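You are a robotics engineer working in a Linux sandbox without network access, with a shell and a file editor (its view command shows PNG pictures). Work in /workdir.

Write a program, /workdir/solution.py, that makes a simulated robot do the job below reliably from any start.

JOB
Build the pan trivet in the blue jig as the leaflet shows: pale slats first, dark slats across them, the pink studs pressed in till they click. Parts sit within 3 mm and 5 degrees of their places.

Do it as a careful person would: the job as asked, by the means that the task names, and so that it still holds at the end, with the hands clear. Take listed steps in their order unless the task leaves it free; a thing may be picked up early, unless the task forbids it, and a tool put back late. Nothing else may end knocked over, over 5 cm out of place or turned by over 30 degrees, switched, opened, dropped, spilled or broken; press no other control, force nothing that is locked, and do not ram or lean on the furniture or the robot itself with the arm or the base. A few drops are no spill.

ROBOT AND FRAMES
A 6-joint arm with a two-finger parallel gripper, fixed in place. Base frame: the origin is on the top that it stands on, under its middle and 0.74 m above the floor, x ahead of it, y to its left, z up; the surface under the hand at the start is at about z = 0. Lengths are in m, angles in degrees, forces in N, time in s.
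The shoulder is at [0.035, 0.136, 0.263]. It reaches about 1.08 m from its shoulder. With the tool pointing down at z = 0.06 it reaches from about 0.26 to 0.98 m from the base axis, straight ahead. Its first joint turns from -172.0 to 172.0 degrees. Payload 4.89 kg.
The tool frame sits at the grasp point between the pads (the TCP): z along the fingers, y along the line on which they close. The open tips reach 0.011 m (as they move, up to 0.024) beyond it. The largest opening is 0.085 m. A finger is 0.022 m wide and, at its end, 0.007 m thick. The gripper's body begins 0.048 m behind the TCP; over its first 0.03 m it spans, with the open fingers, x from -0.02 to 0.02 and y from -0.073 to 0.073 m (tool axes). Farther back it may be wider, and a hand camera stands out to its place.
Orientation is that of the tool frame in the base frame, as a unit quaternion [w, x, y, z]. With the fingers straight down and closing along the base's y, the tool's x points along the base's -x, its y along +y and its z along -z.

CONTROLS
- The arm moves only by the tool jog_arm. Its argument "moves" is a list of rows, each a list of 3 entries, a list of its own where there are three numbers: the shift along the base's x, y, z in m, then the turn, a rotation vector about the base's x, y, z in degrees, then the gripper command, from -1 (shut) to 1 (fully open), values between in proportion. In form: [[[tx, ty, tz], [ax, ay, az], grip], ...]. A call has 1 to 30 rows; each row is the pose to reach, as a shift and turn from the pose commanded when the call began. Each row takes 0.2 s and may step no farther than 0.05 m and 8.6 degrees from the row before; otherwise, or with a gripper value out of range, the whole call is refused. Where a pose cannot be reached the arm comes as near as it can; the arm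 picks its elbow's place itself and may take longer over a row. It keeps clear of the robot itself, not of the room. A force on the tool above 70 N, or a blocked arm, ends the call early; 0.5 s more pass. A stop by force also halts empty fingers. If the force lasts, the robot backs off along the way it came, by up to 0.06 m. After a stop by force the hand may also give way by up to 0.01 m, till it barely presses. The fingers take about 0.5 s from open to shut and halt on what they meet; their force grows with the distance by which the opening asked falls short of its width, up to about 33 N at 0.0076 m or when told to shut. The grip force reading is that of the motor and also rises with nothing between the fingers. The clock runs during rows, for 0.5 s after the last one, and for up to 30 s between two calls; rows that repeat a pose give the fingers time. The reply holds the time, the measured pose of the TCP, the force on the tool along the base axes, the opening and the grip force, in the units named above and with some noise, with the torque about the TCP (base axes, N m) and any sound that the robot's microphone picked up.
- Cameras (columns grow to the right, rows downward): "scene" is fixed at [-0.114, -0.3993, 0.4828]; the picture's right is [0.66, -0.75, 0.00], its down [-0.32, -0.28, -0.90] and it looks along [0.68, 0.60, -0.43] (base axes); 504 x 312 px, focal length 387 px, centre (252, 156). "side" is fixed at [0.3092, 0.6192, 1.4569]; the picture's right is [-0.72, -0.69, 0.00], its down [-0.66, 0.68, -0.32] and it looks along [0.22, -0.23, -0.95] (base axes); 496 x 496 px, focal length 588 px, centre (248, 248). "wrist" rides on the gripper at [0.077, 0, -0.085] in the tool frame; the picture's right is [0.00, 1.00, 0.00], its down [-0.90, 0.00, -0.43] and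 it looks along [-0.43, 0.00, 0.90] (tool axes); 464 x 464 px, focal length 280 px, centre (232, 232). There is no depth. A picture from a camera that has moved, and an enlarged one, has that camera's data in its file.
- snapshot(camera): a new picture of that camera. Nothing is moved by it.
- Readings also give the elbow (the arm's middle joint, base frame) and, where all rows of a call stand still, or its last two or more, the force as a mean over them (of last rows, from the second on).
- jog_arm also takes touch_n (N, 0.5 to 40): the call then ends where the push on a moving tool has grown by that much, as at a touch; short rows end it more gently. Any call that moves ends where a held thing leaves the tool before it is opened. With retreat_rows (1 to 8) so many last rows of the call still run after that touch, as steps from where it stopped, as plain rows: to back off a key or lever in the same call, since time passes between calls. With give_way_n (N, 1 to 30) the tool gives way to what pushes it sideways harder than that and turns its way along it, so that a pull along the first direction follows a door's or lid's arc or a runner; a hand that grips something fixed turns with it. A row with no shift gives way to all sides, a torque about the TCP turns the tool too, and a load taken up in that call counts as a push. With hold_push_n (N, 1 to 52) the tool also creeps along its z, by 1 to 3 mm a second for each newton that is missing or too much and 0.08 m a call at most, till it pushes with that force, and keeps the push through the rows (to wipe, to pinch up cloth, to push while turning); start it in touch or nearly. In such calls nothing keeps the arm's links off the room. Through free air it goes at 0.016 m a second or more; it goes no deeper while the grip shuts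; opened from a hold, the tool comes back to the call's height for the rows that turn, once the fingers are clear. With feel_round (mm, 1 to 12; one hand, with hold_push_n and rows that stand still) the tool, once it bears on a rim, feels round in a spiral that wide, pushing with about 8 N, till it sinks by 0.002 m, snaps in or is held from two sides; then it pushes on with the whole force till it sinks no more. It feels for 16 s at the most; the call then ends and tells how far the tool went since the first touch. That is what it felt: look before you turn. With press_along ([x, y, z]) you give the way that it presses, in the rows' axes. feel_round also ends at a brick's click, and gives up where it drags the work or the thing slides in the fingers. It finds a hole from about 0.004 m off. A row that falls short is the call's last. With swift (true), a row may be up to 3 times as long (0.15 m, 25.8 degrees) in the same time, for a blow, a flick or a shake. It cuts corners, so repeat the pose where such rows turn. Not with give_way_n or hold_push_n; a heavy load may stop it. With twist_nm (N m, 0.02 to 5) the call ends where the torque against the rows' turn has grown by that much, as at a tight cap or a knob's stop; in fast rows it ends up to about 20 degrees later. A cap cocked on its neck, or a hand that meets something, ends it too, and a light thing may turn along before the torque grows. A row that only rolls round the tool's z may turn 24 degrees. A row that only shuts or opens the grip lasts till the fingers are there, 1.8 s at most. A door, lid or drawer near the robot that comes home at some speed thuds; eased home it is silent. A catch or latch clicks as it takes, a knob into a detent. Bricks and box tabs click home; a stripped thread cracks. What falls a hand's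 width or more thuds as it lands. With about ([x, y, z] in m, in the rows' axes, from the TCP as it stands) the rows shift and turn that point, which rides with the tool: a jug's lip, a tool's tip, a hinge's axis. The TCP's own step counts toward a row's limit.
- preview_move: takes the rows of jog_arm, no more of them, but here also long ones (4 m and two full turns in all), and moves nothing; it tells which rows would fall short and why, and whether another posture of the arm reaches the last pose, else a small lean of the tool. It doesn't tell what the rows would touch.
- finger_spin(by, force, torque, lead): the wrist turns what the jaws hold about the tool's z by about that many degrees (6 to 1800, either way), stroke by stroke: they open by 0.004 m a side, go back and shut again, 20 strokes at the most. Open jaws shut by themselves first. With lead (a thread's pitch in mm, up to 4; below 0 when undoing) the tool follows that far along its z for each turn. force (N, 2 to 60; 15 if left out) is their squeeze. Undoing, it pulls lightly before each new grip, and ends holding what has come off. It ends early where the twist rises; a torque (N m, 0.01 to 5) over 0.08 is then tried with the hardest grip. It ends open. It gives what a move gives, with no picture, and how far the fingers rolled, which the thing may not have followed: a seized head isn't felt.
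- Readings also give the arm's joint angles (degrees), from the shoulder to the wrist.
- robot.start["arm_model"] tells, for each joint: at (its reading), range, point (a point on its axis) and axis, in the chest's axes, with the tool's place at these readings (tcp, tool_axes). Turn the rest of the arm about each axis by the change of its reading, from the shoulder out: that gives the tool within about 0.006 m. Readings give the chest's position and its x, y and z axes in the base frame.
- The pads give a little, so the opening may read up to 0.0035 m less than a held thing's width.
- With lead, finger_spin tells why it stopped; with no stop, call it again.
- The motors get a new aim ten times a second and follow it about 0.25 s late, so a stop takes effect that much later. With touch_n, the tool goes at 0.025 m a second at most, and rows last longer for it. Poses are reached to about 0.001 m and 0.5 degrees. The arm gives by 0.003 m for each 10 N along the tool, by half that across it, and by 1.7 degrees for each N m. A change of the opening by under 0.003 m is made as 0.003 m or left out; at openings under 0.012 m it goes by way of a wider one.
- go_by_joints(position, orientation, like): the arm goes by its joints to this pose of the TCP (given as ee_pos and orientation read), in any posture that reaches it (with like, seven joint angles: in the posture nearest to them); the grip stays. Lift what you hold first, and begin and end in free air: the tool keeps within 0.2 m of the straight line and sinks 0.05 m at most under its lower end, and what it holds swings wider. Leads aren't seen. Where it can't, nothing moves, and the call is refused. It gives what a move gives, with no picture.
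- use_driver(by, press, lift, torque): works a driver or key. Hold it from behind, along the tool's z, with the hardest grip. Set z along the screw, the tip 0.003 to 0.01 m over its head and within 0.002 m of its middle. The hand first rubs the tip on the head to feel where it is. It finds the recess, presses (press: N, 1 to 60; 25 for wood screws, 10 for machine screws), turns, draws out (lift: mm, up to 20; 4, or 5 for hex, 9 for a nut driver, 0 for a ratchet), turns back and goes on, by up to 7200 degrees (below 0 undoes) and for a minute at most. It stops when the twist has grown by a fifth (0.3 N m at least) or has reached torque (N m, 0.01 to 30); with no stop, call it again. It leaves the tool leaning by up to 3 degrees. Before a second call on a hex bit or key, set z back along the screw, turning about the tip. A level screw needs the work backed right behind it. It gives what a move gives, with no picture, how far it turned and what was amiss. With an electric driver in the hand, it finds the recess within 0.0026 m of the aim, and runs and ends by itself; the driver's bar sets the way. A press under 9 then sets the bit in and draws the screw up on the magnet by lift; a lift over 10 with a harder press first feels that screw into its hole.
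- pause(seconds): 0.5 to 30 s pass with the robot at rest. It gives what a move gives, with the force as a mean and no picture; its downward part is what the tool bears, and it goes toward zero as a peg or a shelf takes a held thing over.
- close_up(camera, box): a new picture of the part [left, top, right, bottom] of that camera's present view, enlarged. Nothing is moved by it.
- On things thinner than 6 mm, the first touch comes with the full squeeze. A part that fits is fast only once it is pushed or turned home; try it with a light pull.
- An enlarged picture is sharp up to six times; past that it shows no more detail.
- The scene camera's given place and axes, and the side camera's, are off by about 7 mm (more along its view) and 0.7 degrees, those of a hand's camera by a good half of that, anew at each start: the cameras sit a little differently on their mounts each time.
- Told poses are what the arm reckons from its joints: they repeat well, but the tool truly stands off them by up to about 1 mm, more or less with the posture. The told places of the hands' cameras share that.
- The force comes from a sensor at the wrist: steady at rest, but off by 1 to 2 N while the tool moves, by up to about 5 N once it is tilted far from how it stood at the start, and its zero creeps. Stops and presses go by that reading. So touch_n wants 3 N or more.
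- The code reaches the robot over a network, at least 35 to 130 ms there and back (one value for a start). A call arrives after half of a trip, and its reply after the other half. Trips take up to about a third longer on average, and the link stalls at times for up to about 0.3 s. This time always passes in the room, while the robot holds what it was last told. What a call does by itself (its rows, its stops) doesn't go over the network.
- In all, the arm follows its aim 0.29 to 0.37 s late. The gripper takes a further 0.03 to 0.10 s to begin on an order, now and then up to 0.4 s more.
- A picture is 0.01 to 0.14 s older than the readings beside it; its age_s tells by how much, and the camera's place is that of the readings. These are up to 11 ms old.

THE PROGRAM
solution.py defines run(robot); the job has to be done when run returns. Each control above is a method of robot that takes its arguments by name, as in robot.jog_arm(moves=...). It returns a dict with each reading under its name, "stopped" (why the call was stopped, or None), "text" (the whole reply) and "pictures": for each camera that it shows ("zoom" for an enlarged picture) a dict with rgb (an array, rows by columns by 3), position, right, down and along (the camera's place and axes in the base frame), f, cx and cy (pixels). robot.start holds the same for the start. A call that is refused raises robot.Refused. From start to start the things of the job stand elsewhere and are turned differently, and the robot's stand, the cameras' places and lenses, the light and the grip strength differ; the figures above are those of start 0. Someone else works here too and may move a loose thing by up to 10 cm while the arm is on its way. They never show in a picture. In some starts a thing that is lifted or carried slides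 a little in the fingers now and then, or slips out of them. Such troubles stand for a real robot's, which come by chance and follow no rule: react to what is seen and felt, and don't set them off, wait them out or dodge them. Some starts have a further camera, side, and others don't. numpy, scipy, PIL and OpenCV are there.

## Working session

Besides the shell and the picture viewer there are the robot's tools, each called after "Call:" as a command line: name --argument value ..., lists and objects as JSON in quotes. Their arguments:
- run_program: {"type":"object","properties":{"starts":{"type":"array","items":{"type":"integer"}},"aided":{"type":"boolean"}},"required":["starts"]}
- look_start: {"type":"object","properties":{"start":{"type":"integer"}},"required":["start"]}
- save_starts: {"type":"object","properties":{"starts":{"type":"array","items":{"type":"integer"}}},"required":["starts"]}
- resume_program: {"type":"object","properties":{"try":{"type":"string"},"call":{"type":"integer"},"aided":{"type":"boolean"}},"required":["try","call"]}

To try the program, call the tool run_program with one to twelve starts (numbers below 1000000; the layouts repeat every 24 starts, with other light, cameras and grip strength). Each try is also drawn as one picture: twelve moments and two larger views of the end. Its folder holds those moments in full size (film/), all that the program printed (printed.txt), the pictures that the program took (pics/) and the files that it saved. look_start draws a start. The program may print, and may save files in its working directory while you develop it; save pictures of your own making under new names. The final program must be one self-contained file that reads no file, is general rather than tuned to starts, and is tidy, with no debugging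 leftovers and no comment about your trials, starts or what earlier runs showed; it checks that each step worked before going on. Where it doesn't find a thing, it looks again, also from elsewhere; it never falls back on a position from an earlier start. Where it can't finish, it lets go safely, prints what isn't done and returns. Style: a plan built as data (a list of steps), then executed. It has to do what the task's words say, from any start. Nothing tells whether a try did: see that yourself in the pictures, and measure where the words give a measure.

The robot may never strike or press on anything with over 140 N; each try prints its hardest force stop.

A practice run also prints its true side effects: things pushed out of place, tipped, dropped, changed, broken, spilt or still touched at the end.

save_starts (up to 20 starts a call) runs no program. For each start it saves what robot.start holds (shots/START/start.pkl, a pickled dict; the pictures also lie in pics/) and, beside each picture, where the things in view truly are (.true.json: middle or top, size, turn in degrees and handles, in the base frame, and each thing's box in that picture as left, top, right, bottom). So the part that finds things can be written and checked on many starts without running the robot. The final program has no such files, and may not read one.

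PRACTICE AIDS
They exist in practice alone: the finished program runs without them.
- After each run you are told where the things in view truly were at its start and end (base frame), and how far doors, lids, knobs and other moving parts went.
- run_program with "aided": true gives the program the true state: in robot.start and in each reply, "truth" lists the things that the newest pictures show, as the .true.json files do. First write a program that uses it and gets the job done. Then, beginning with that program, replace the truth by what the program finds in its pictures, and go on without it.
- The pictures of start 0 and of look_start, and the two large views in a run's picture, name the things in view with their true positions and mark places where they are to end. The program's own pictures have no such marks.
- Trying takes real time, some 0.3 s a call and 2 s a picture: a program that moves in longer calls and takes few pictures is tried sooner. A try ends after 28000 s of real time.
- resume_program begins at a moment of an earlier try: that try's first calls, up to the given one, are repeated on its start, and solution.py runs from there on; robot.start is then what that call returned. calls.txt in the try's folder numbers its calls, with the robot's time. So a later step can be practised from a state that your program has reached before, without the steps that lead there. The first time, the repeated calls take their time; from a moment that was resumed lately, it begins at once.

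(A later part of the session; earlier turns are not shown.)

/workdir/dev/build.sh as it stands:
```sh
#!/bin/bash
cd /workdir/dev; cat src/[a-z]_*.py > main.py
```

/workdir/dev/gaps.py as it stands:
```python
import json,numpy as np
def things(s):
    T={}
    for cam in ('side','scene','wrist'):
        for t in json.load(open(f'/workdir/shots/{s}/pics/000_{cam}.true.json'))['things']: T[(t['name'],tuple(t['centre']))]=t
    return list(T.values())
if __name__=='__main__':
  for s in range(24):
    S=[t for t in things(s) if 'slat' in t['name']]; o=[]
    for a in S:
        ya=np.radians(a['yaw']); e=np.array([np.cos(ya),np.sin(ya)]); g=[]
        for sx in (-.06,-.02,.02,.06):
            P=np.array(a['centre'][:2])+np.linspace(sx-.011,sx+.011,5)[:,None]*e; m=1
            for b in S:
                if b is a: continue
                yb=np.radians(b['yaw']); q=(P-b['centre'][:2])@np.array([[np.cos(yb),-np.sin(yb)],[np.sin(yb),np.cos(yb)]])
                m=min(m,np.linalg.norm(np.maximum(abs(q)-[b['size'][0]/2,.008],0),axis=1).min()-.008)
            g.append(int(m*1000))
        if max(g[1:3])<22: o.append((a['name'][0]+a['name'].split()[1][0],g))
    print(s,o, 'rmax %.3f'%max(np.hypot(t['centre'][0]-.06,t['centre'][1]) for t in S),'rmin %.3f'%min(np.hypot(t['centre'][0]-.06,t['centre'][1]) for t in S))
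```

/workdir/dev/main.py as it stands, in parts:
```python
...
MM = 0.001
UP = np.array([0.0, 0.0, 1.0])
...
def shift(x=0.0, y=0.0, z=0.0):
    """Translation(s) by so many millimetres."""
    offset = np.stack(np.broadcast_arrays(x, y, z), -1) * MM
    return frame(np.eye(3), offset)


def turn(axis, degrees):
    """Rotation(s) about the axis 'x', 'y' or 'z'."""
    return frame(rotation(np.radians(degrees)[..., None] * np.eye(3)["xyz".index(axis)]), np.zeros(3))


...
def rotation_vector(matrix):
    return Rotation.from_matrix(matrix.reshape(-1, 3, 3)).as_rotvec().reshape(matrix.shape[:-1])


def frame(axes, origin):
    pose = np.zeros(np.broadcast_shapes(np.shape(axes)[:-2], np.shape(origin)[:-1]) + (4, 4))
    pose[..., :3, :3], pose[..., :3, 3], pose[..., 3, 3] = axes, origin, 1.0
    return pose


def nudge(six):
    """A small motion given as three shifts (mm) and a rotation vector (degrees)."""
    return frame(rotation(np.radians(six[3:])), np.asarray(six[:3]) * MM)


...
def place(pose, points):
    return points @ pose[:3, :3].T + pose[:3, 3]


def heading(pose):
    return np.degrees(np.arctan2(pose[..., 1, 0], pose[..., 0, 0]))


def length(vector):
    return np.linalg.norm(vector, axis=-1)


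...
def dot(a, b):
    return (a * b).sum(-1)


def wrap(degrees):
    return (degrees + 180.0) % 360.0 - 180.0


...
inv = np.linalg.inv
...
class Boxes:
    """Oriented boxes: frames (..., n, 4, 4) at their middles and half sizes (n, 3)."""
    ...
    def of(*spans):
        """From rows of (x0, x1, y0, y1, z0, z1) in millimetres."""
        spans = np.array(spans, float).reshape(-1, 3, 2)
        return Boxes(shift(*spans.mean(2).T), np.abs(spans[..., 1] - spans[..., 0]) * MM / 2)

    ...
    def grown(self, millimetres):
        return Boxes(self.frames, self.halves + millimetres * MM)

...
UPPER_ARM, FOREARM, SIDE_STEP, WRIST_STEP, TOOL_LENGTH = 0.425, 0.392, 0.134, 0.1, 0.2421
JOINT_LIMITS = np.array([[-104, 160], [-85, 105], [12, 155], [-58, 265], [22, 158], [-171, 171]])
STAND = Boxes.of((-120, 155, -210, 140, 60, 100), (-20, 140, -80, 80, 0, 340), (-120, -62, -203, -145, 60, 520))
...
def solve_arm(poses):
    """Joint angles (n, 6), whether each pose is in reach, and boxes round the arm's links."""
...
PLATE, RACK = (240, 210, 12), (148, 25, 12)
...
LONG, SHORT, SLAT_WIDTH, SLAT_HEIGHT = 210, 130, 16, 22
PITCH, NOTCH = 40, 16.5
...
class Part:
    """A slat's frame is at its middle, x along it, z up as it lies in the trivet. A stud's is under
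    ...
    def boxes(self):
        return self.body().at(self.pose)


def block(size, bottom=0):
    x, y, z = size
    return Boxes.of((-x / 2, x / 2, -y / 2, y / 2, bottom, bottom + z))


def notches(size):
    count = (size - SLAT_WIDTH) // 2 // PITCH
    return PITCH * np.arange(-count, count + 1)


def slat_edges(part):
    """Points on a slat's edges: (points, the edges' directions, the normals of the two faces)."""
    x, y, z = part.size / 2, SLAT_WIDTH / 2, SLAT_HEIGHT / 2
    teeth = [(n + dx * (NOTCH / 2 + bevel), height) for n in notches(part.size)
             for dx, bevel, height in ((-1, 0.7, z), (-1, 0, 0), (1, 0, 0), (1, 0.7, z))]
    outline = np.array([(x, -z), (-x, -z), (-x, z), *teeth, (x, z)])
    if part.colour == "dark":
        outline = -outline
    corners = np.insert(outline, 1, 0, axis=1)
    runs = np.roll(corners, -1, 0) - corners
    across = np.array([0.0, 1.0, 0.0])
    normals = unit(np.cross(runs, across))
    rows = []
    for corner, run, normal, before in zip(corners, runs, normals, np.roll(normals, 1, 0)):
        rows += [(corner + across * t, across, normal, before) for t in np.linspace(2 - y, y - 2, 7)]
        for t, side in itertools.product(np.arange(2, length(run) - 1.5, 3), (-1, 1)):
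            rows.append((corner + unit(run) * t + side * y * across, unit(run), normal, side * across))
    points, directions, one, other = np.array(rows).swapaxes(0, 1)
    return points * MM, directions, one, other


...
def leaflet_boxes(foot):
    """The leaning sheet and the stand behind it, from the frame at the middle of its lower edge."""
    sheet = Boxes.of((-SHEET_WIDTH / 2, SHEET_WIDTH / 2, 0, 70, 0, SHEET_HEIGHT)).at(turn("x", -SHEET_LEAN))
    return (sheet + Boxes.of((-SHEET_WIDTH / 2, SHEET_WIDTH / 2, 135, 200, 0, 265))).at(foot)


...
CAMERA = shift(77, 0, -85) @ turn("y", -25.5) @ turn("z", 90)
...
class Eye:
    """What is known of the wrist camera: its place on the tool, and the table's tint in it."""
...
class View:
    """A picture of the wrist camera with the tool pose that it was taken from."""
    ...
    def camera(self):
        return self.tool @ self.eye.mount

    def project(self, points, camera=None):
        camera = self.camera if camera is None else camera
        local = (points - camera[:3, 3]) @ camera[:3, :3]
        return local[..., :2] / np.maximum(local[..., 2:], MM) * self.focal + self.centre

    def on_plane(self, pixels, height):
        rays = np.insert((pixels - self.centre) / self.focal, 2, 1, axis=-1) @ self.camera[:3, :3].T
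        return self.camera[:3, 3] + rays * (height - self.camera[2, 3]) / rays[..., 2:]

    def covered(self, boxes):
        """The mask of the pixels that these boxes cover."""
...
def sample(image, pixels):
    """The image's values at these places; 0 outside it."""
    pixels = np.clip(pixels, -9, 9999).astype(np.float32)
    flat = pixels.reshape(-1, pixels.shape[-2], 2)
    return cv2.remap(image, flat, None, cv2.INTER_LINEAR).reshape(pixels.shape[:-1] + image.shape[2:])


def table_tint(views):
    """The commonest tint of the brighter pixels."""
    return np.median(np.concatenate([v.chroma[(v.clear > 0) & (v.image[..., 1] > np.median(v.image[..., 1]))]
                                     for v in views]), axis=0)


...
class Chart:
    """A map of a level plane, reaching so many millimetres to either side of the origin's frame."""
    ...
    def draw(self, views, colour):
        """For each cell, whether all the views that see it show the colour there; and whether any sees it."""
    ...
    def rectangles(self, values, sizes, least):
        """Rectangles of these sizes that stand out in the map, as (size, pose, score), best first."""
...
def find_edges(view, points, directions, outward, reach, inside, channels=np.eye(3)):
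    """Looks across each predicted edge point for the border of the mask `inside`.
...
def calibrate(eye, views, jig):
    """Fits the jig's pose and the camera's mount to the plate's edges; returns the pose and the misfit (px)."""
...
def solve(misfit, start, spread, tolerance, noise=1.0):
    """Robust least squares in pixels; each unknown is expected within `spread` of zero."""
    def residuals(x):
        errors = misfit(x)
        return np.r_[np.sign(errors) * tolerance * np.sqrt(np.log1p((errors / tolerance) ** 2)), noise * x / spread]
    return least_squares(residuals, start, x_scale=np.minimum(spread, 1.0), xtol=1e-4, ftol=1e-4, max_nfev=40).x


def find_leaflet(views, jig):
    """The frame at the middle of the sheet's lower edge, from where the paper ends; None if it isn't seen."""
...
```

```bash
cd /workdir
python3 - <<'E'
import sys; sys.path.insert(0,'dev')
from main import *
import pickle
np.set_printoptions(precision=3,suppress=True,linewidth=170)
for s in (3,13,23,1,22):
    L=pickle.load(open(f'runs/013_start{s}/log.pkl','rb'))
    for l in L:
        if l['tag']!='survey': continue
        q,_,b=solve_arm(frame(l['R'],l['p'])[None]); print(s,l['p'],q[0].round(0),(b.frames[0,0,:3,3]+0.2*b.frames[0,0,:3,0]))
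E
python3 -c "
import cv2,numpy as np
ims=[cv2.imread(f'shots/{s}/pics/000_side.png') for s in (3,13,23)]
sc=[cv2.resize(cv2.imread(f'shots/{s}/pics/000_scene.png'),(496,307)) for s in (3,13,23)]
cv2.imwrite('dev/a.png',np.vstack([np.hstack([cv2.resize(i,(496,496)) for i in ims]),np.hstack(sc)]))"
```

```text
3 [ 0.581 -0.269  0.36 ] [-40.  12.  89. 101.  90.   4.] [0.214 0.045 0.679]
3 [ 0.439 -0.127  0.359] [-38. -15. 115. 100.  90.   7.] [0.058 0.172 0.674]
3 [ 0.319 -0.008  0.359] [-33. -39. 128.  89.  90.  12.] [-0.094  0.258  0.592]
3 [ 0.778 -0.467  0.36 ] [-42.  41.  53. 114.  91.   3.] [ 0.358 -0.085  0.583]
3 [ 0.723 -0.411  0.36 ] [-42.  40.  47.  88.  90.   3.] [ 0.355 -0.083  0.587]
13 [ 0.541 -0.309  0.36 ] [-46.  10.  92. 102.  90.  -1.] [0.206 0.041 0.682]
13 [ 0.399 -0.168  0.36 ] [-47. -18. 118.  99.  90.  -2.] [0.068 0.189 0.666]
13 [ 0.297 -0.065  0.358] [-49. -42. 129.  87.  90.  -4.] [-0.029  0.304  0.577]
13 [ 0.739 -0.508  0.36 ] [-46.  39.  56. 115.  89.  -1.] [ 0.344 -0.102  0.591]
13 [ 0.682 -0.45   0.36 ] [-46.  38.  51.  89.  90.  -1.] [ 0.34  -0.097  0.596]
23 [ 0.541 -0.315  0.359] [-47.  10.  91. 102.  90.  -2.] [0.209 0.037 0.681]
23 [ 0.4   -0.173  0.36 ] [-48. -18. 117. 100.  90.  -3.] [0.072 0.186 0.668]
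23 [ 0.295 -0.067  0.359] [-49. -43. 129.  86.  90.  -5.] [-0.025  0.305  0.576]
23 [ 0.739 -0.512  0.359] [-46.  40.  55. 115.  89.  -1.] [ 0.345 -0.104  0.589]
23 [ 0.683 -0.456  0.361] [-46.  39.  50.  89.  90.  -1.] [ 0.342 -0.1    0.593]
1 [ 0.545 -0.239  0.359] [-41.   6.  97. 102.  90.   4.] [0.179 0.074 0.686]
1 [ 0.405 -0.098  0.36 ] [-38. -21. 120.  98.  90.   7.] [0.02  0.201 0.659]
1 [0.262 0.044 0.36 ] [-28. -51. 130.  80.  90.  17.] [-0.166  0.273  0.533]
1 [ 0.786 -0.479  0.36 ] [-42.  51.  31.  92.  91.   3.] [ 0.396 -0.123  0.528]
1 [ 0.687 -0.38   0.361] [-42.  33.  60.  93.  90.   3.] [ 0.32  -0.053  0.621]
22 [ 0.571 -0.204  0.36 ] [-36.   7.  95. 102.  90.   9.] [0.18  0.079 0.685]
22 [ 0.429 -0.062  0.36 ] [-30. -19. 118.  99.  90.  15.] [0.009 0.185 0.665]
22 [0.288 0.078 0.36 ] [-15. -43. 129.  86.  90.  30.] [-0.186  0.204  0.573]
22 [ 0.812 -0.444  0.36 ] [-39.  52.  29.  91.  91.   6.] [ 0.406 -0.108  0.523]
22 [ 0.711 -0.345  0.36 ] [-38.  33.  59.  92.  90.   7.] [ 0.326 -0.039  0.618]
```

View /workdir/dev/a.png

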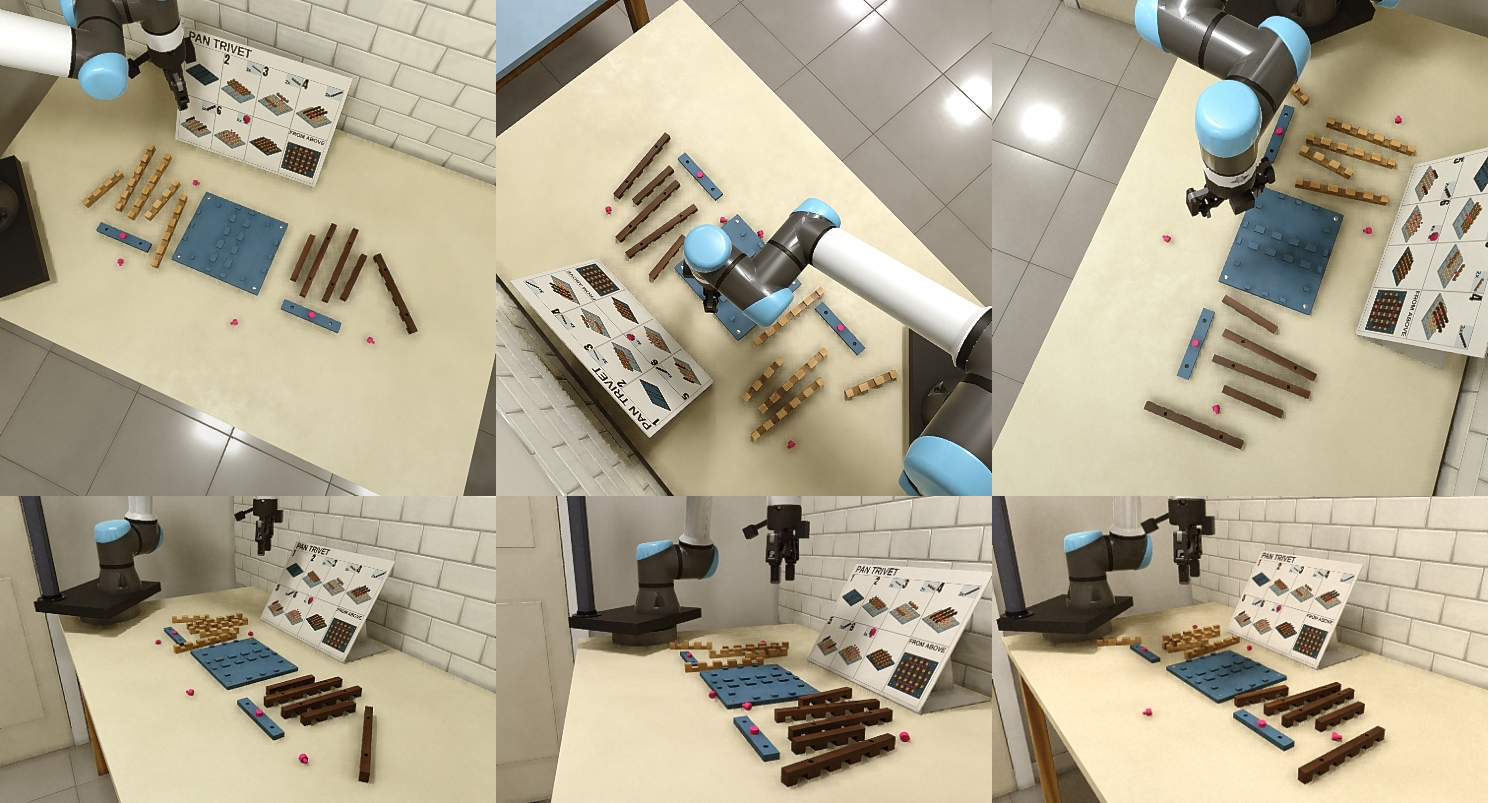

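View /workdir/runs/013_start13/film.png

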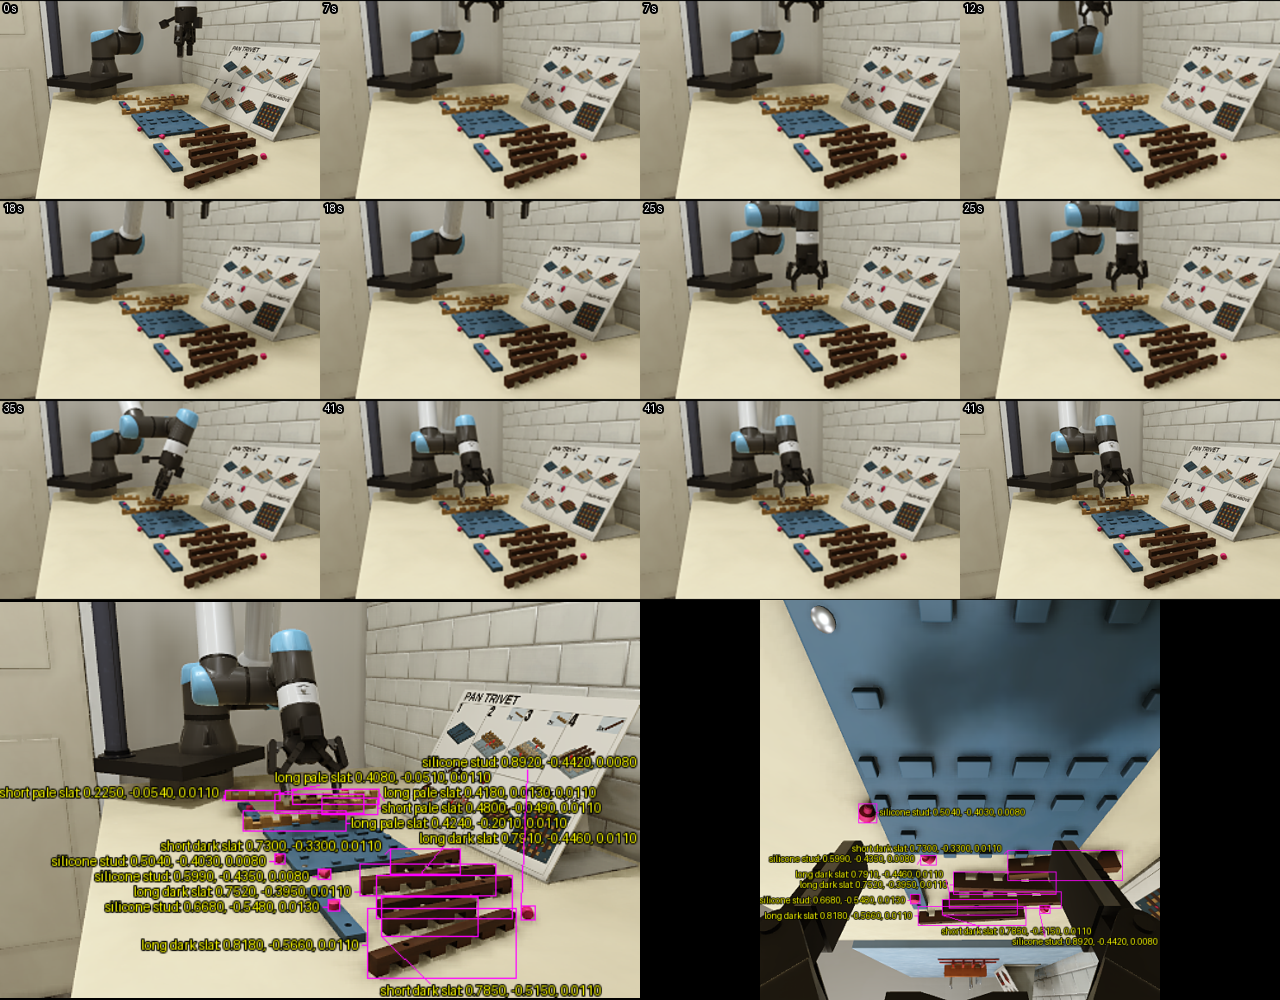

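```bash
cd /workdir
sed -i 's/\[-85, 105\]/[-25, 105]/' dev/src/b_arm.py
cat >> dev/src/d_vision.py <<'E'


def find_slats(views, chart):
    slats = []
    for size, pose, _ in chart.rectangles(chart.draw(views, "wood")[0], [(n, SLAT_WIDTH, 9) for n in (LONG, SHORT)], 0.6):
        pose = pose @ shift(z=SLAT_HEIGHT / 2)
        spine = (pose @ shift(np.linspace(-0.45, 0.45, 40) * size[0]))[None, :, :3, 3]
        votes = {colour: sum(sample(view.mask(colour) * view.clear, view.project(spine)).sum() for view in views)
                 for colour in ("pale", "dark")}
        slats.append(Part(max(votes, key=votes.get), size[0], pose))
    return slats


def blobs(view, colour, least):
    """The outlines of the patches of this colour."""
    contours = cv2.findContours(view.mask(colour).astype(np.uint8), cv2.RETR_EXTERNAL, cv2.CHAIN_APPROX_NONE)[0]
    return [contour[:, 0].astype(float) for contour in contours if cv2.contourArea(contour) >= least]


def find_studs(views, chart):
    """Rough places of the studs: pink patches, gathered over the views."""
    groups = []
    for view in views:
        for outline in blobs(view, "pink", 12):
            point = view.on_plane(outline.mean(0), 0.01)
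            inside = (np.abs(place(inv(chart.origin), point)[:2]) < np.array(chart.reach) * MM).all()
            if inside and sample(view.clear, outline[None]).min() > 0.99:
                near = [group for group in groups if length(group[0] - point) < 0.016]
                near[0].append(point) if near else groups.append([point])
    return [Part("pink", 0, frame(np.eye(3), np.median(group, axis=0) - 0.003 * UP)) for group in groups]


def hidden(points, eye, boxes):
    """Which of the points lie behind one of the boxes as seen from the eye."""
    start = np.einsum("nji,nj->ni", boxes.frames[:, :3, :3], eye - boxes.frames[:, :3, 3])
    rays = np.einsum("nji,kj->kni", boxes.frames[:, :3, :3], points - eye) + 1e-9
    t = np.stack([(-boxes.halves - start) / rays, (boxes.halves - start) / rays])
    enter, leave = t.min(0).max(-1), t.max(0).min(-1)
    return ((enter < leave) & (enter < 0.99) & (leave > 0)).any(1)


def fit_slat(views, slat, spread, reaches=(12, 6, 3, 2), others=None):
    """Fits a slat's pose to its outline. `spread` is the doubt in its pose along and about its own
    axes (mm, degrees). Returns the pose and the share of the outline that agrees with it."""
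    points, directions, one, other = slat_edges(slat)
    x, spread = np.zeros(6), np.array(spread, float)
    masks = [view.mask(slat.colour) for view in views]
    for reach in reaches:
        pose, matches, looked = slat.pose @ nudge(x), [], 0
        for view, mask in zip(views, masks):
            towards = place(inv(pose), view.camera[:3, 3]) - points
            rim = dot(towards, one) * dot(towards, other) < 0
            rim &= ~hidden(points + 0.4 * MM * (one + other), place(inv(pose), view.camera[:3, 3]), solid(slat))
            rim &= ~hidden(points + 0.4 * MM * (one + other) - 2 * towards, place(inv(pose), view.camera[:3, 3]) * 0 + place(inv(pose), view.camera[:3, 3]), solid(slat))
            if others is not None:
                rim &= ~hidden(place(pose, points), view.camera[:3, 3], others)
            pixels, normals, open_, found = find_edges(view, place(pose, points[rim]), directions[rim] @ pose[:3, :3].T,
                                                       (one + other)[rim] @ pose[:3, :3].T, reach, mask)
            matches.append((view, points[rim][found], pixels[found], normals[found]))
            looked += open_.sum()

        def misfit(x):
            return np.concatenate([dot(view.project(place(slat.pose @ nudge(x), points)) - pixels, normals)
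                                   for view, points, pixels, normals in matches])

        x = solve(misfit, x, spread, reach / 3)
    return slat.pose @ nudge(x), (np.abs(misfit(x)) < 1.2).sum() / max(looked, 30)
E
python3 - <<'E'
s=open('/workdir/dev/src/d_vision.py').read()
old=s[s.index("            towards = place(inv(pose)"):s.index("            if others is not None")]
new='''            eye = place(inv(pose), view.camera[:3, 3])
            beyond = 2 * (points + 0.4 * MM * (one + other)) - eye
            rim = (dot(eye - points, one) * dot(eye - points, other) < 0) & ~hidden(beyond, eye, slat_solid(slat))
'''
open('/workdir/dev/src/d_vision.py','w').write(s.replace(old,new))
s=open('/workdir/dev/src/c_parts.py').read()
s=s.replace('''def slat_edges(part):''','''def slat_solid(part):
    """A slat as its unbroken half and its teeth."""
    x, y, z = part.size / 2, SLAT_WIDTH / 2, SLAT_HEIGHT / 2 * (1 if part.colour == "pale" else -1)
    cuts = np.r_[-x, (notches(part.size)[:, None] + np.array([-1, 1]) * (NOTCH / 2 + 0.7)).ravel(), x]
    return Boxes.of((-x, x, -y, y, -z, 0), *[(a, b, -y, y, 0, z) for a, b in cuts.reshape(-1, 2)])


def slat_edges(part):''')
open('/workdir/dev/src/c_parts.py','w').write(s)
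E
dev/build.sh; cat > dev/off1.py <<'E'
import sys,pickle,time; sys.path.insert(0,'/workdir/dev')
from main import *
from gaps import things
np.set_printoptions(precision=1,suppress=True,linewidth=190)
def load(run):
    L=pickle.load(open(f'/workdir/runs/{run}/log.pkl','rb')); eye=Eye()
    V=[View(eye,l['pic'],l['p'],l['w']) for l in L]
    for v,l in zip(V,L): v.tag=l['tag']
    return L,V,eye
def six(T): return np.r_[T[:3,3]*1000,np.degrees(rotation_vector(T[:3,:3]))]
if __name__=='__main__':
  ims=[]
  for s in map(int,sys.argv[1].split(',')):
    L,V,eye=load(f'013_start{s}'); S=[v for v in V if v.tag=='survey']; C=[v for v in V if v.tag=='cal']
    t0=time.time(); eye.tint=table_tint(S)
    ch=Chart(np.eye(4),(1000,1000),5,12); J=ch.rectangles(ch.draw(V[:3],'blue')[0],[PLATE],0.6)[0][1]
    if J[:2,1]@J[:2,3]<0: J=J@turn('z',180.)
    t1=time.time(); J,e=calibrate(eye,C+S[:1],J); t2=time.time()
    F=find_leaflet(S,J); t3=time.time()
    print(s,'tint',eye.tint*100,'jig',J[:3,3]*1000,'%.2f'%heading(J),'e %.2f'%e,'mount',six(inv(CAMERA)@eye.mount),'leaf',None if F is None else six(inv(J)@F)[[0,1,5]])
    if F is not None:
        for v in S: v.clear*=1-v.covered(leaflet_boxes(F))
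    ch=Chart(J,(660,340),2,11); W,seen=ch.draw(S,'wood'); sl=find_slats(S,ch); t4=time.time(); st=find_studs(S,ch)
    ch2=Chart(J,(660,340),3,12); rk=[r for r in ch2.rectangles(ch2.draw(S,'blue')[0],[PLATE,RACK],0.6) if r[0]==RACK]
    print('   racks',[six(inv(J)@r[1])[[0,1,5]] for r in rk],'n',len(sl),len(st),'t',np.diff([t0,t1,t2,t3,t4,time.time()]))
    T=things(s); o=[]
    for p in sl:
        t=min(T,key=lambda t:length(np.array(t['centre'])-p.pose[:3,3]))
        P,q=fit_slat(S,p,(10,10,.3,.5,.3,5),(4,2,2))
        o.append('%s%s %.0f/%.1f %.0f q%.2f'%('' if p.colour in t['name'] else 'COL!','' if abs(t['size'][0]*1000-p.size)<1 else 'SIZE!',1000*length(np.array(t['centre'])-p.pose[:3,3]),1000*length(np.array(t['centre'])-P[:3,3]),wrap(2*(heading(P)-t['yaw']))/2,q))
    print('   ',' | '.join(o)); print('    studs',np.array([1000*min(length(np.array(t['centre'][:2])-p.pose[:2,3]) for t in T) for p in st]))
    im=np.dstack([ch.draw(S,'blue')[0]*.8+seen*.2,W*.8+seen*.2,np.maximum(W,ch.draw(S,'pink')[0])*.8+seen*.2])+ch.draw(S,'paper')[0][...,None]*.3
    ims.append(cv2.resize(np.clip(im[::-1]*255,0,255).astype(np.uint8),None,fx=.75,fy=.75))
  while len(ims)%3: ims.append(ims[0]*0)
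  cv2.imwrite('dev/a.png',np.vstack([np.hstack(ims[i:i+3]) for i in range(0,len(ims),3)]))
E
python3 dev/off1.py 0,1,3,4,7,8,13,14,19,21,22,23
```

```text
0 tint [ 8.2 19.3] jig [625.7 223.3  -0.1] -134.90 e 0.14 mount [-1.1  2.6  3.6  0.1 -0.1  0.1] leaf None
   racks [array([ 261. , -100. ,  177.5]), array([-258. , -100. ,  177.5])] n 10 6 t [0.7 0.2 0.3 1.7 0.7]
     1/0.6 -0 q0.91 |  1/0.6 -0 q0.92 |  1/1.2 0 q0.85 |  2/0.5 0 q0.97 |  2/1.1 1 q0.97 |  3/1.3 -0 q0.96 |  1/0.7 0 q0.94 |  4/0.9 -0 q0.96 |  2/1.4 0 q1.00 |  2/1.6 0 q0.99
    studs [2.2 0.6 1.6 1.3 0.9 1.5]
1 tint [ 6.6 15.3] jig [ 555.2 -222.3   -0. ] -45.17 e 0.11 mount [ 1.8 -1.  -3.5  0.5  0.1  0.1] leaf None
   racks [array([ 258. , -100. ,    2.5]), array([-261. , -100. ,    2.5])] n 10 6 t [0.7 0.2 0.3 1.8 0.7]
     2/0.1 -0 q1.00 |  3/1.2 -0 q0.58 |  2/0.5 0 q0.79 |  2/0.7 -0 q0.98 |  2/0.4 0 q0.96 |  3/0.5 -0 q0.58 |  1/1.1 -0 q0.95 |  4/0.9 0 q0.97 |  3/0.4 -1 q0.44 |  4/0.6 0 q0.98
    studs [2.1 1.  2.8 2.4 1.  1. ]
3 tint [ 0.  13.9] jig [ 589.4 -258.6   -0. ] -45.03 e 0.19 mount [-2.8 -5.3 -2.8  0.   0.1 -0. ] leaf None
   racks [array([ 258. , -100. ,    2.5]), array([-261. , -100. ,  177.5])] n 10 6 t [0.7 0.2 0.3 1.7 0.7]
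     2/1.4 -0 q0.88 |  1/1.3 -0 q0.95 |  2/1.0 -0 q0.58 |  3/0.4 0 q0.73 |  1/1.5 -0 q0.87 |  2/1.1 -0 q0.69 |  2/1.0 -0 q0.92 |  1/1.3 -0 q0.61 |  3/1.0 -0 q0.65 |  4/1.6 -0 q0.98
    studs [0.9 2.9 1.7 3.2 2.9 3.5]
4 tint [ 1.6 14.4] jig [ 284.8 -399.5   -0.1] -90.11 e 0.14 mount [-2.5 -2.4 -6.3  0.2 -0.5  0.2] leaf None
   racks [array([-261. , -100. ,    2.5]), array([ 258. , -100. ,    2.5]), array([-582., -214.,   80.])] n 11 6 t [0.7 0.2 0.3 1.7 0.7]
     1/0.9 -0 q0.94 |  1/1.0 -0 q0.98 |  1/0.4 -0 q0.92 |  3/0.9 -0 q0.70 |  1/0.9 -0 q0.86 |  4/0.5 -0 q0.69 |  2/0.6 -0 q0.96 |  4/0.1 0 q0.80 |  3/0.5 -0 q0.73 |  3/0.9 -1 q0.56 | SIZE! 168/163.5 -90 q0.09
    studs [  3.1   0.8 145.6   1.7   0.4   1.8]
7 tint [ 0.7 13.9] jig [ 590.5 -187.9   -0. ] -44.93 e 0.21 mount [-1.1 -0.5 -1.  -0.3 -0.1  0.5] leaf None
   racks [array([ 258. , -100. ,  177.5]), array([-261. ,  -97. ,    2.5])] n 10 6 t [0.7 0.2 0.3 1.7 0.7]
     3/0.5 0 q0.50 |  3/0.4 -1 q0.90 |  1/0.8 0 q0.91 |  3/0.6 0 q0.67 |  3/0.5 0 q0.91 | COL! 1/1.1 1 q0.76 |  3/0.1 0 q0.88 |  1/0.8 0 q0.90 |  3/1.0 0 q0.70 |  2/1.6 0 q0.70
    studs [2.5 1.9 2.4 3.6 2.2 2.6]
8 tint [ 4.4 15.4] jig [ 284.6 -500.8   -0. ] -89.95 e 0.13 mount [ 1.5  1.7 -6.5  0.5 -0.2  0.3] leaf None
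   racks [array([ 258. , -100. ,  177.5]), array([-261. ,  -97. ,    2.5])] n 11 6 t [0.7 0.2 0.3 1.8 0.7]
     2/0.8 -0 q0.97 |  2/1.0 0 q0.90 |  2/0.9 -0 q0.95 |  1/1.0 -0 q0.70 |  2/1.0 -0 q0.77 |  2/0.7 0 q0.81 |  1/1.4 0 q0.95 |  4/0.7 -0 q0.94 |  2/1.1 -1 q0.60 |  2/1.1 0 q0.71 | COL!SIZE! 203/199.8 -1 q0.06
    studs [3.9 2.3 1.6 2.5 3.5 1.9]
13 tint [ 6.2 15.3] jig [ 555.6 -293.3   -0. ] -44.99 e 0.18 mount [0.5 2.7 8.1 0.2 0.1 0. ] leaf [ 90.9 326.2  12.3]
   racks [array([ 258. , -100. ,    2.5]), array([-261. , -100. ,  177.5])] n 10 6 t [0.7 0.2 0.3 1.8 0.7]
    COL! 3/0.1 0 q0.66 |  3/1.1 -0 q0.95 |  1/0.6 -0 q0.94 |  3/1.5 -0 q0.97 |  3/0.9 -0 q0.88 |  4/1.2 -0 q0.95 |  4/0.9 0 q0.62 |  3/0.3 0 q0.70 |  2/1.5 -0 q0.95 |  3/0.8 -0 q0.58
    studs [2.6 2.4 1.5 2.2 1.6 1.9]
14 tint [ 3.6 17. ] jig [ 284.7 -499.9    0. ] -90.03 e 0.10 mount [-2.9 -3.4  2.8  0.2  0.1 -0.1] leaf None
   racks [array([ 258. , -100. ,    2.5]), array([-261. , -100. ,  177.5])] n 11 6 t [0.7 0.2 0.3 1.8 0.7]
     2/0.8 0 q0.94 |  1/0.4 -0 q0.98 |  3/0.4 0 q0.55 |  3/0.3 0 q0.94 |  3/0.5 0 q0.96 |  2/0.5 -0 q0.94 |  3/0.2 -0 q0.67 |  3/0.8 0 q0.68 |  3/0.3 0 q0.67 | SIZE! 107/105.9 -70 q0.20 | COL! 4/0.6 -0 q0.48
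    studs [ 1.3  1.7  2.2 90.9  1.4  1.8]
19 tint [0.  8.7] jig [ 625.1 -222.    -0. ] -45.00 e 0.21 mount [ 0.4 -0.6  0.9 -0.3 -0.  -0.1] leaf None
   racks [array([ 258. , -100. ,    2.5]), array([-261. , -100. ,    2.5])] n 9 6 t [0.7 0.2 0.3 1.7 0.7]
     3/1.6 0 q0.88 |  4/1.5 -0 q0.72 |  1/1.7 0 q0.89 |  3/0.7 0 q0.85 |  5/0.8 0 q0.41 | COL!SIZE! 135/134.5 23 q0.00 |  7/5.0 0 q0.18 | COL!SIZE! 132/133.4 -67 q0.22 |  14/11.7 3 q0.29
    studs [3.2 0.3 2.6 3.1 2.8 4.1]
21 tint [ 5.8 16.5] jig [ 624.9 -222.3    0. ] -44.85 e 0.19 mount [ 2.8  2.3  9.4 -0.3 -0.1  0.1] leaf None
   racks [array([ 258. , -100. ,  177.5]), array([-261. ,  -97. ,    2.5])] n 10 6 t [0.7 0.2 0.3 1.8 0.6]
     3/0.9 0 q0.68 |  4/2.7 -1 q0.83 |  5/1.1 0 q0.94 |  4/1.2 -0 q0.93 |  3/0.5 2 q0.51 |  3/1.3 0 q0.86 |  5/1.6 0 q0.77 |  2/1.7 0 q0.62 |  1/0.7 0 q0.85 |  5/0.9 0 q0.90
    studs [ 4.6  3.1  2.7  2.8 89.5  1.7]
22 tint [ 2.6 13.7] jig [ 591. -187.   -0.] -45.05 e 0.17 mount [ 3.4  2.3 -2.3 -0.4  0.   0.1] leaf None
   racks [array([-261. , -100. ,  177.5]), array([ 258. , -100. ,    2.5])] n 10 6 t [0.7 0.2 0.3 1.7 0.7]
     3/0.9 -0 q0.98 |  3/1.1 0 q0.85 |  1/0.6 0 q0.85 |  4/0.8 0 q0.72 |  4/0.7 -0 q0.95 |  3/1.1 0 q0.68 |  5/0.5 -0 q0.89 |  4/0.7 -0 q0.66 |  5/1.2 -0 q0.69 |  5/1.2 -2 q0.52
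    studs [2.6 1.8 1.6 1.6 0.9 2.9]
23 tint [ 5.  15.4] jig [ 555.  -293.1   -0. ] -44.89 e 0.14 mount [ 2.  -3.8  4.4  0.   0.5  0.4] leaf None
   racks [array([ 258. , -100. ,  177.5]), array([-261. , -100. ,  177.5])] n 10 6 t [0.7 0.2 0.3 1.7 0.7]
     3/0.6 0 q0.90 |  3/0.6 1 q0.77 |  2/0.7 0 q0.90 |  4/0.7 -0 q0.89 |  4/0.8 0 q0.76 |  3/0.8 0 q0.88 |  2/0.6 -0 q0.99 |  5/0.2 -0 q0.59 |  1/0.6 1 q0.87 | COL! 16/21.1 -0 q0.31
    studs [2.9 2.  2.5 1.5 1.9 2.8]
```

View /workdir/dev/a.png

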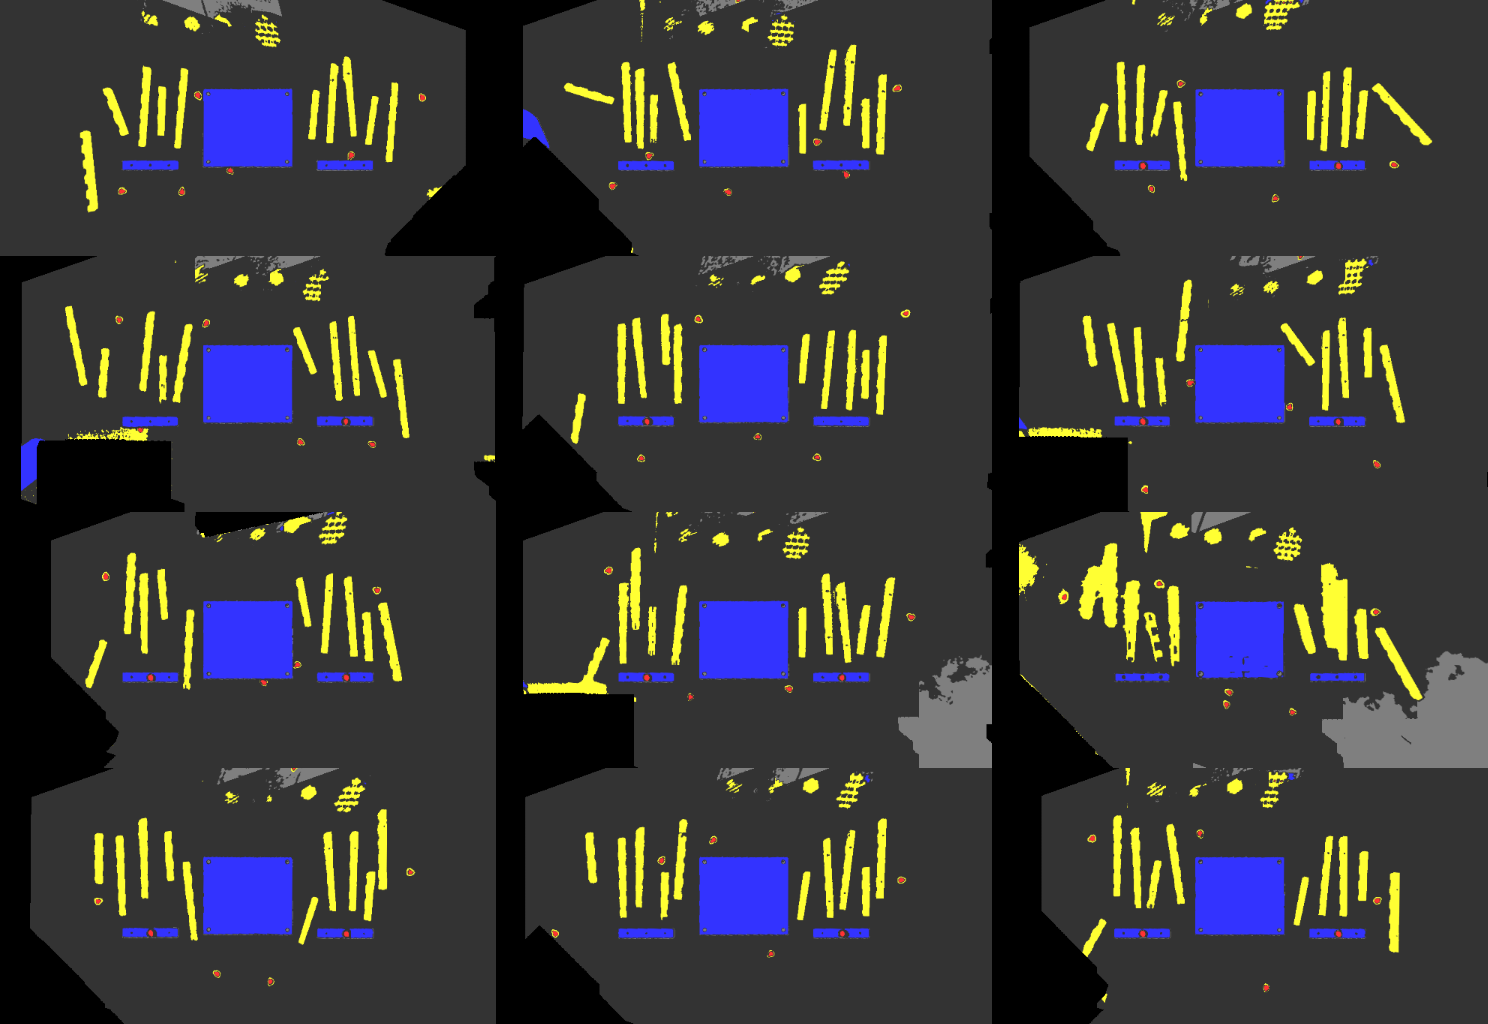

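```bash
cd /workdir; python3 - <<'E'
import pickle,cv2,numpy as np
ims=[]
for s,i in ((19,1),(19,4),(14,2),(7,0),(0,0),(4,2)):
    L=[l for l in pickle.load(open(f'runs/013_start{s}/log.pkl','rb')) if l['tag']=='survey']
    im=L[i]['pic']['rgb'].copy(); cv2.putText(im,str(s),(5,20),0,.6,(255,0,0),2); ims.append(im)
cv2.imwrite('dev/b.png',np.vstack([np.hstack(ims[:3]),np.hstack(ims[3:])])[:,:,::-1])
E
cat > dev/off2.py <<'E'
from off1 import *
D={}
for s in (0,1,3,4,7,8,13,14,19,21,22,23):
    L,V,eye=load(f'013_start{s}'); S=[v for v in V if v.tag=='survey']; C=[v for v in V if v.tag=='cal']
    eye.tint=table_tint(S)
    ch=Chart(np.eye(4),(1000,1000),5,12); J=ch.rectangles(ch.draw(V[:3],'blue')[0],[PLATE],0.6)[0][1]
    if J[:2,1]@J[:2,3]<0: J=J@turn('z',180.)
    J,e=calibrate(eye,C+S[:1],J); D[s]=(J,eye.mount)
pickle.dump(D,open('/workdir/dev/cal.pkl','wb'))
E
python3 dev/off2.py
cat > dev/off3.py <<'E'
from off1 import *
D=pickle.load(open('/workdir/dev/cal.pkl','rb')); ims=[]; OUT={}
for s in D:
    L,V,eye=load(f'013_start{s}'); J,eye.mount=D[s]; T=things(s); X={'table':[],'pale':[],'dark':[],'blue':[]}
    parts=[Part('pink' if 'stud' in t['name'] else t['name'].split()[1],round(t['size'][0]*1000),frame(turn('z',float(t['yaw']))[:3,:3],t['centre'])) for t in T if 'leaf' not in t['name']]
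    for v in V[2:]:
        busy=v.covered(block(PLATE).at(J)+Boxes.of((186,334,-112,-88,0,25),(-334,-186,-112,-88,0,25),(-380,380,160,400,0,270)).at(J))
        for p in parts: busy+=v.covered(p.boxes().grown(4))
        ok=cv2.erode(v.clear,np.ones((9,9)))>0
        zone=v.covered(Boxes.of((-600,600,-330,300,-1,0)).at(J))
        X['table'].append(v.image[(cv2.dilate(busy,np.ones((5,5)))==0)&(zone>0)&ok])
        X['blue'].append(v.image[(v.covered(block(PLATE).grown(-5).at(J))>0)&ok])
        for p in parts:
            if not p.is_stud: X[p.colour].append(v.image[(cv2.erode(v.covered(slat_solid(p).grown(-1.5).at(p.pose)),np.ones((3,3)))>0)&ok])
    X={k:np.concatenate(x) for k,x in X.items()}; OUT[s]=X
    im=np.full((480,260,3),255,np.uint8)
    for k,c in (('table',(0,160,0)),('pale',(0,160,255)),('dark',(0,0,200)),('blue',(255,0,0))):
        x=X[k][::max(1,len(X[k])//(40000 if k=='table' else 4000))]; l=np.log(x+6); a=l[:,0]-l[:,1]; b=l[:,1]-l[:,2]
        for val,off in ((a,0),(b,240)):
            im[off+np.clip(170-val*200,0,239).astype(int),np.clip(x[:,1],0,259).astype(int)]=c
    for off in (0,240):
        for y in (170,130,90): im[off+y,::3]=0
    cv2.putText(im,str(s),(200,20),0,.6,(0,0,0),2); ims.append(im)
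cv2.imwrite('/workdir/dev/a.png',np.vstack([np.hstack(ims[:6]),np.hstack(ims[6:])])); pickle.dump(OUT,open('/workdir/dev/px.pkl','wb'))
E
python3 dev/off3.py
```

```text
(no output)
```

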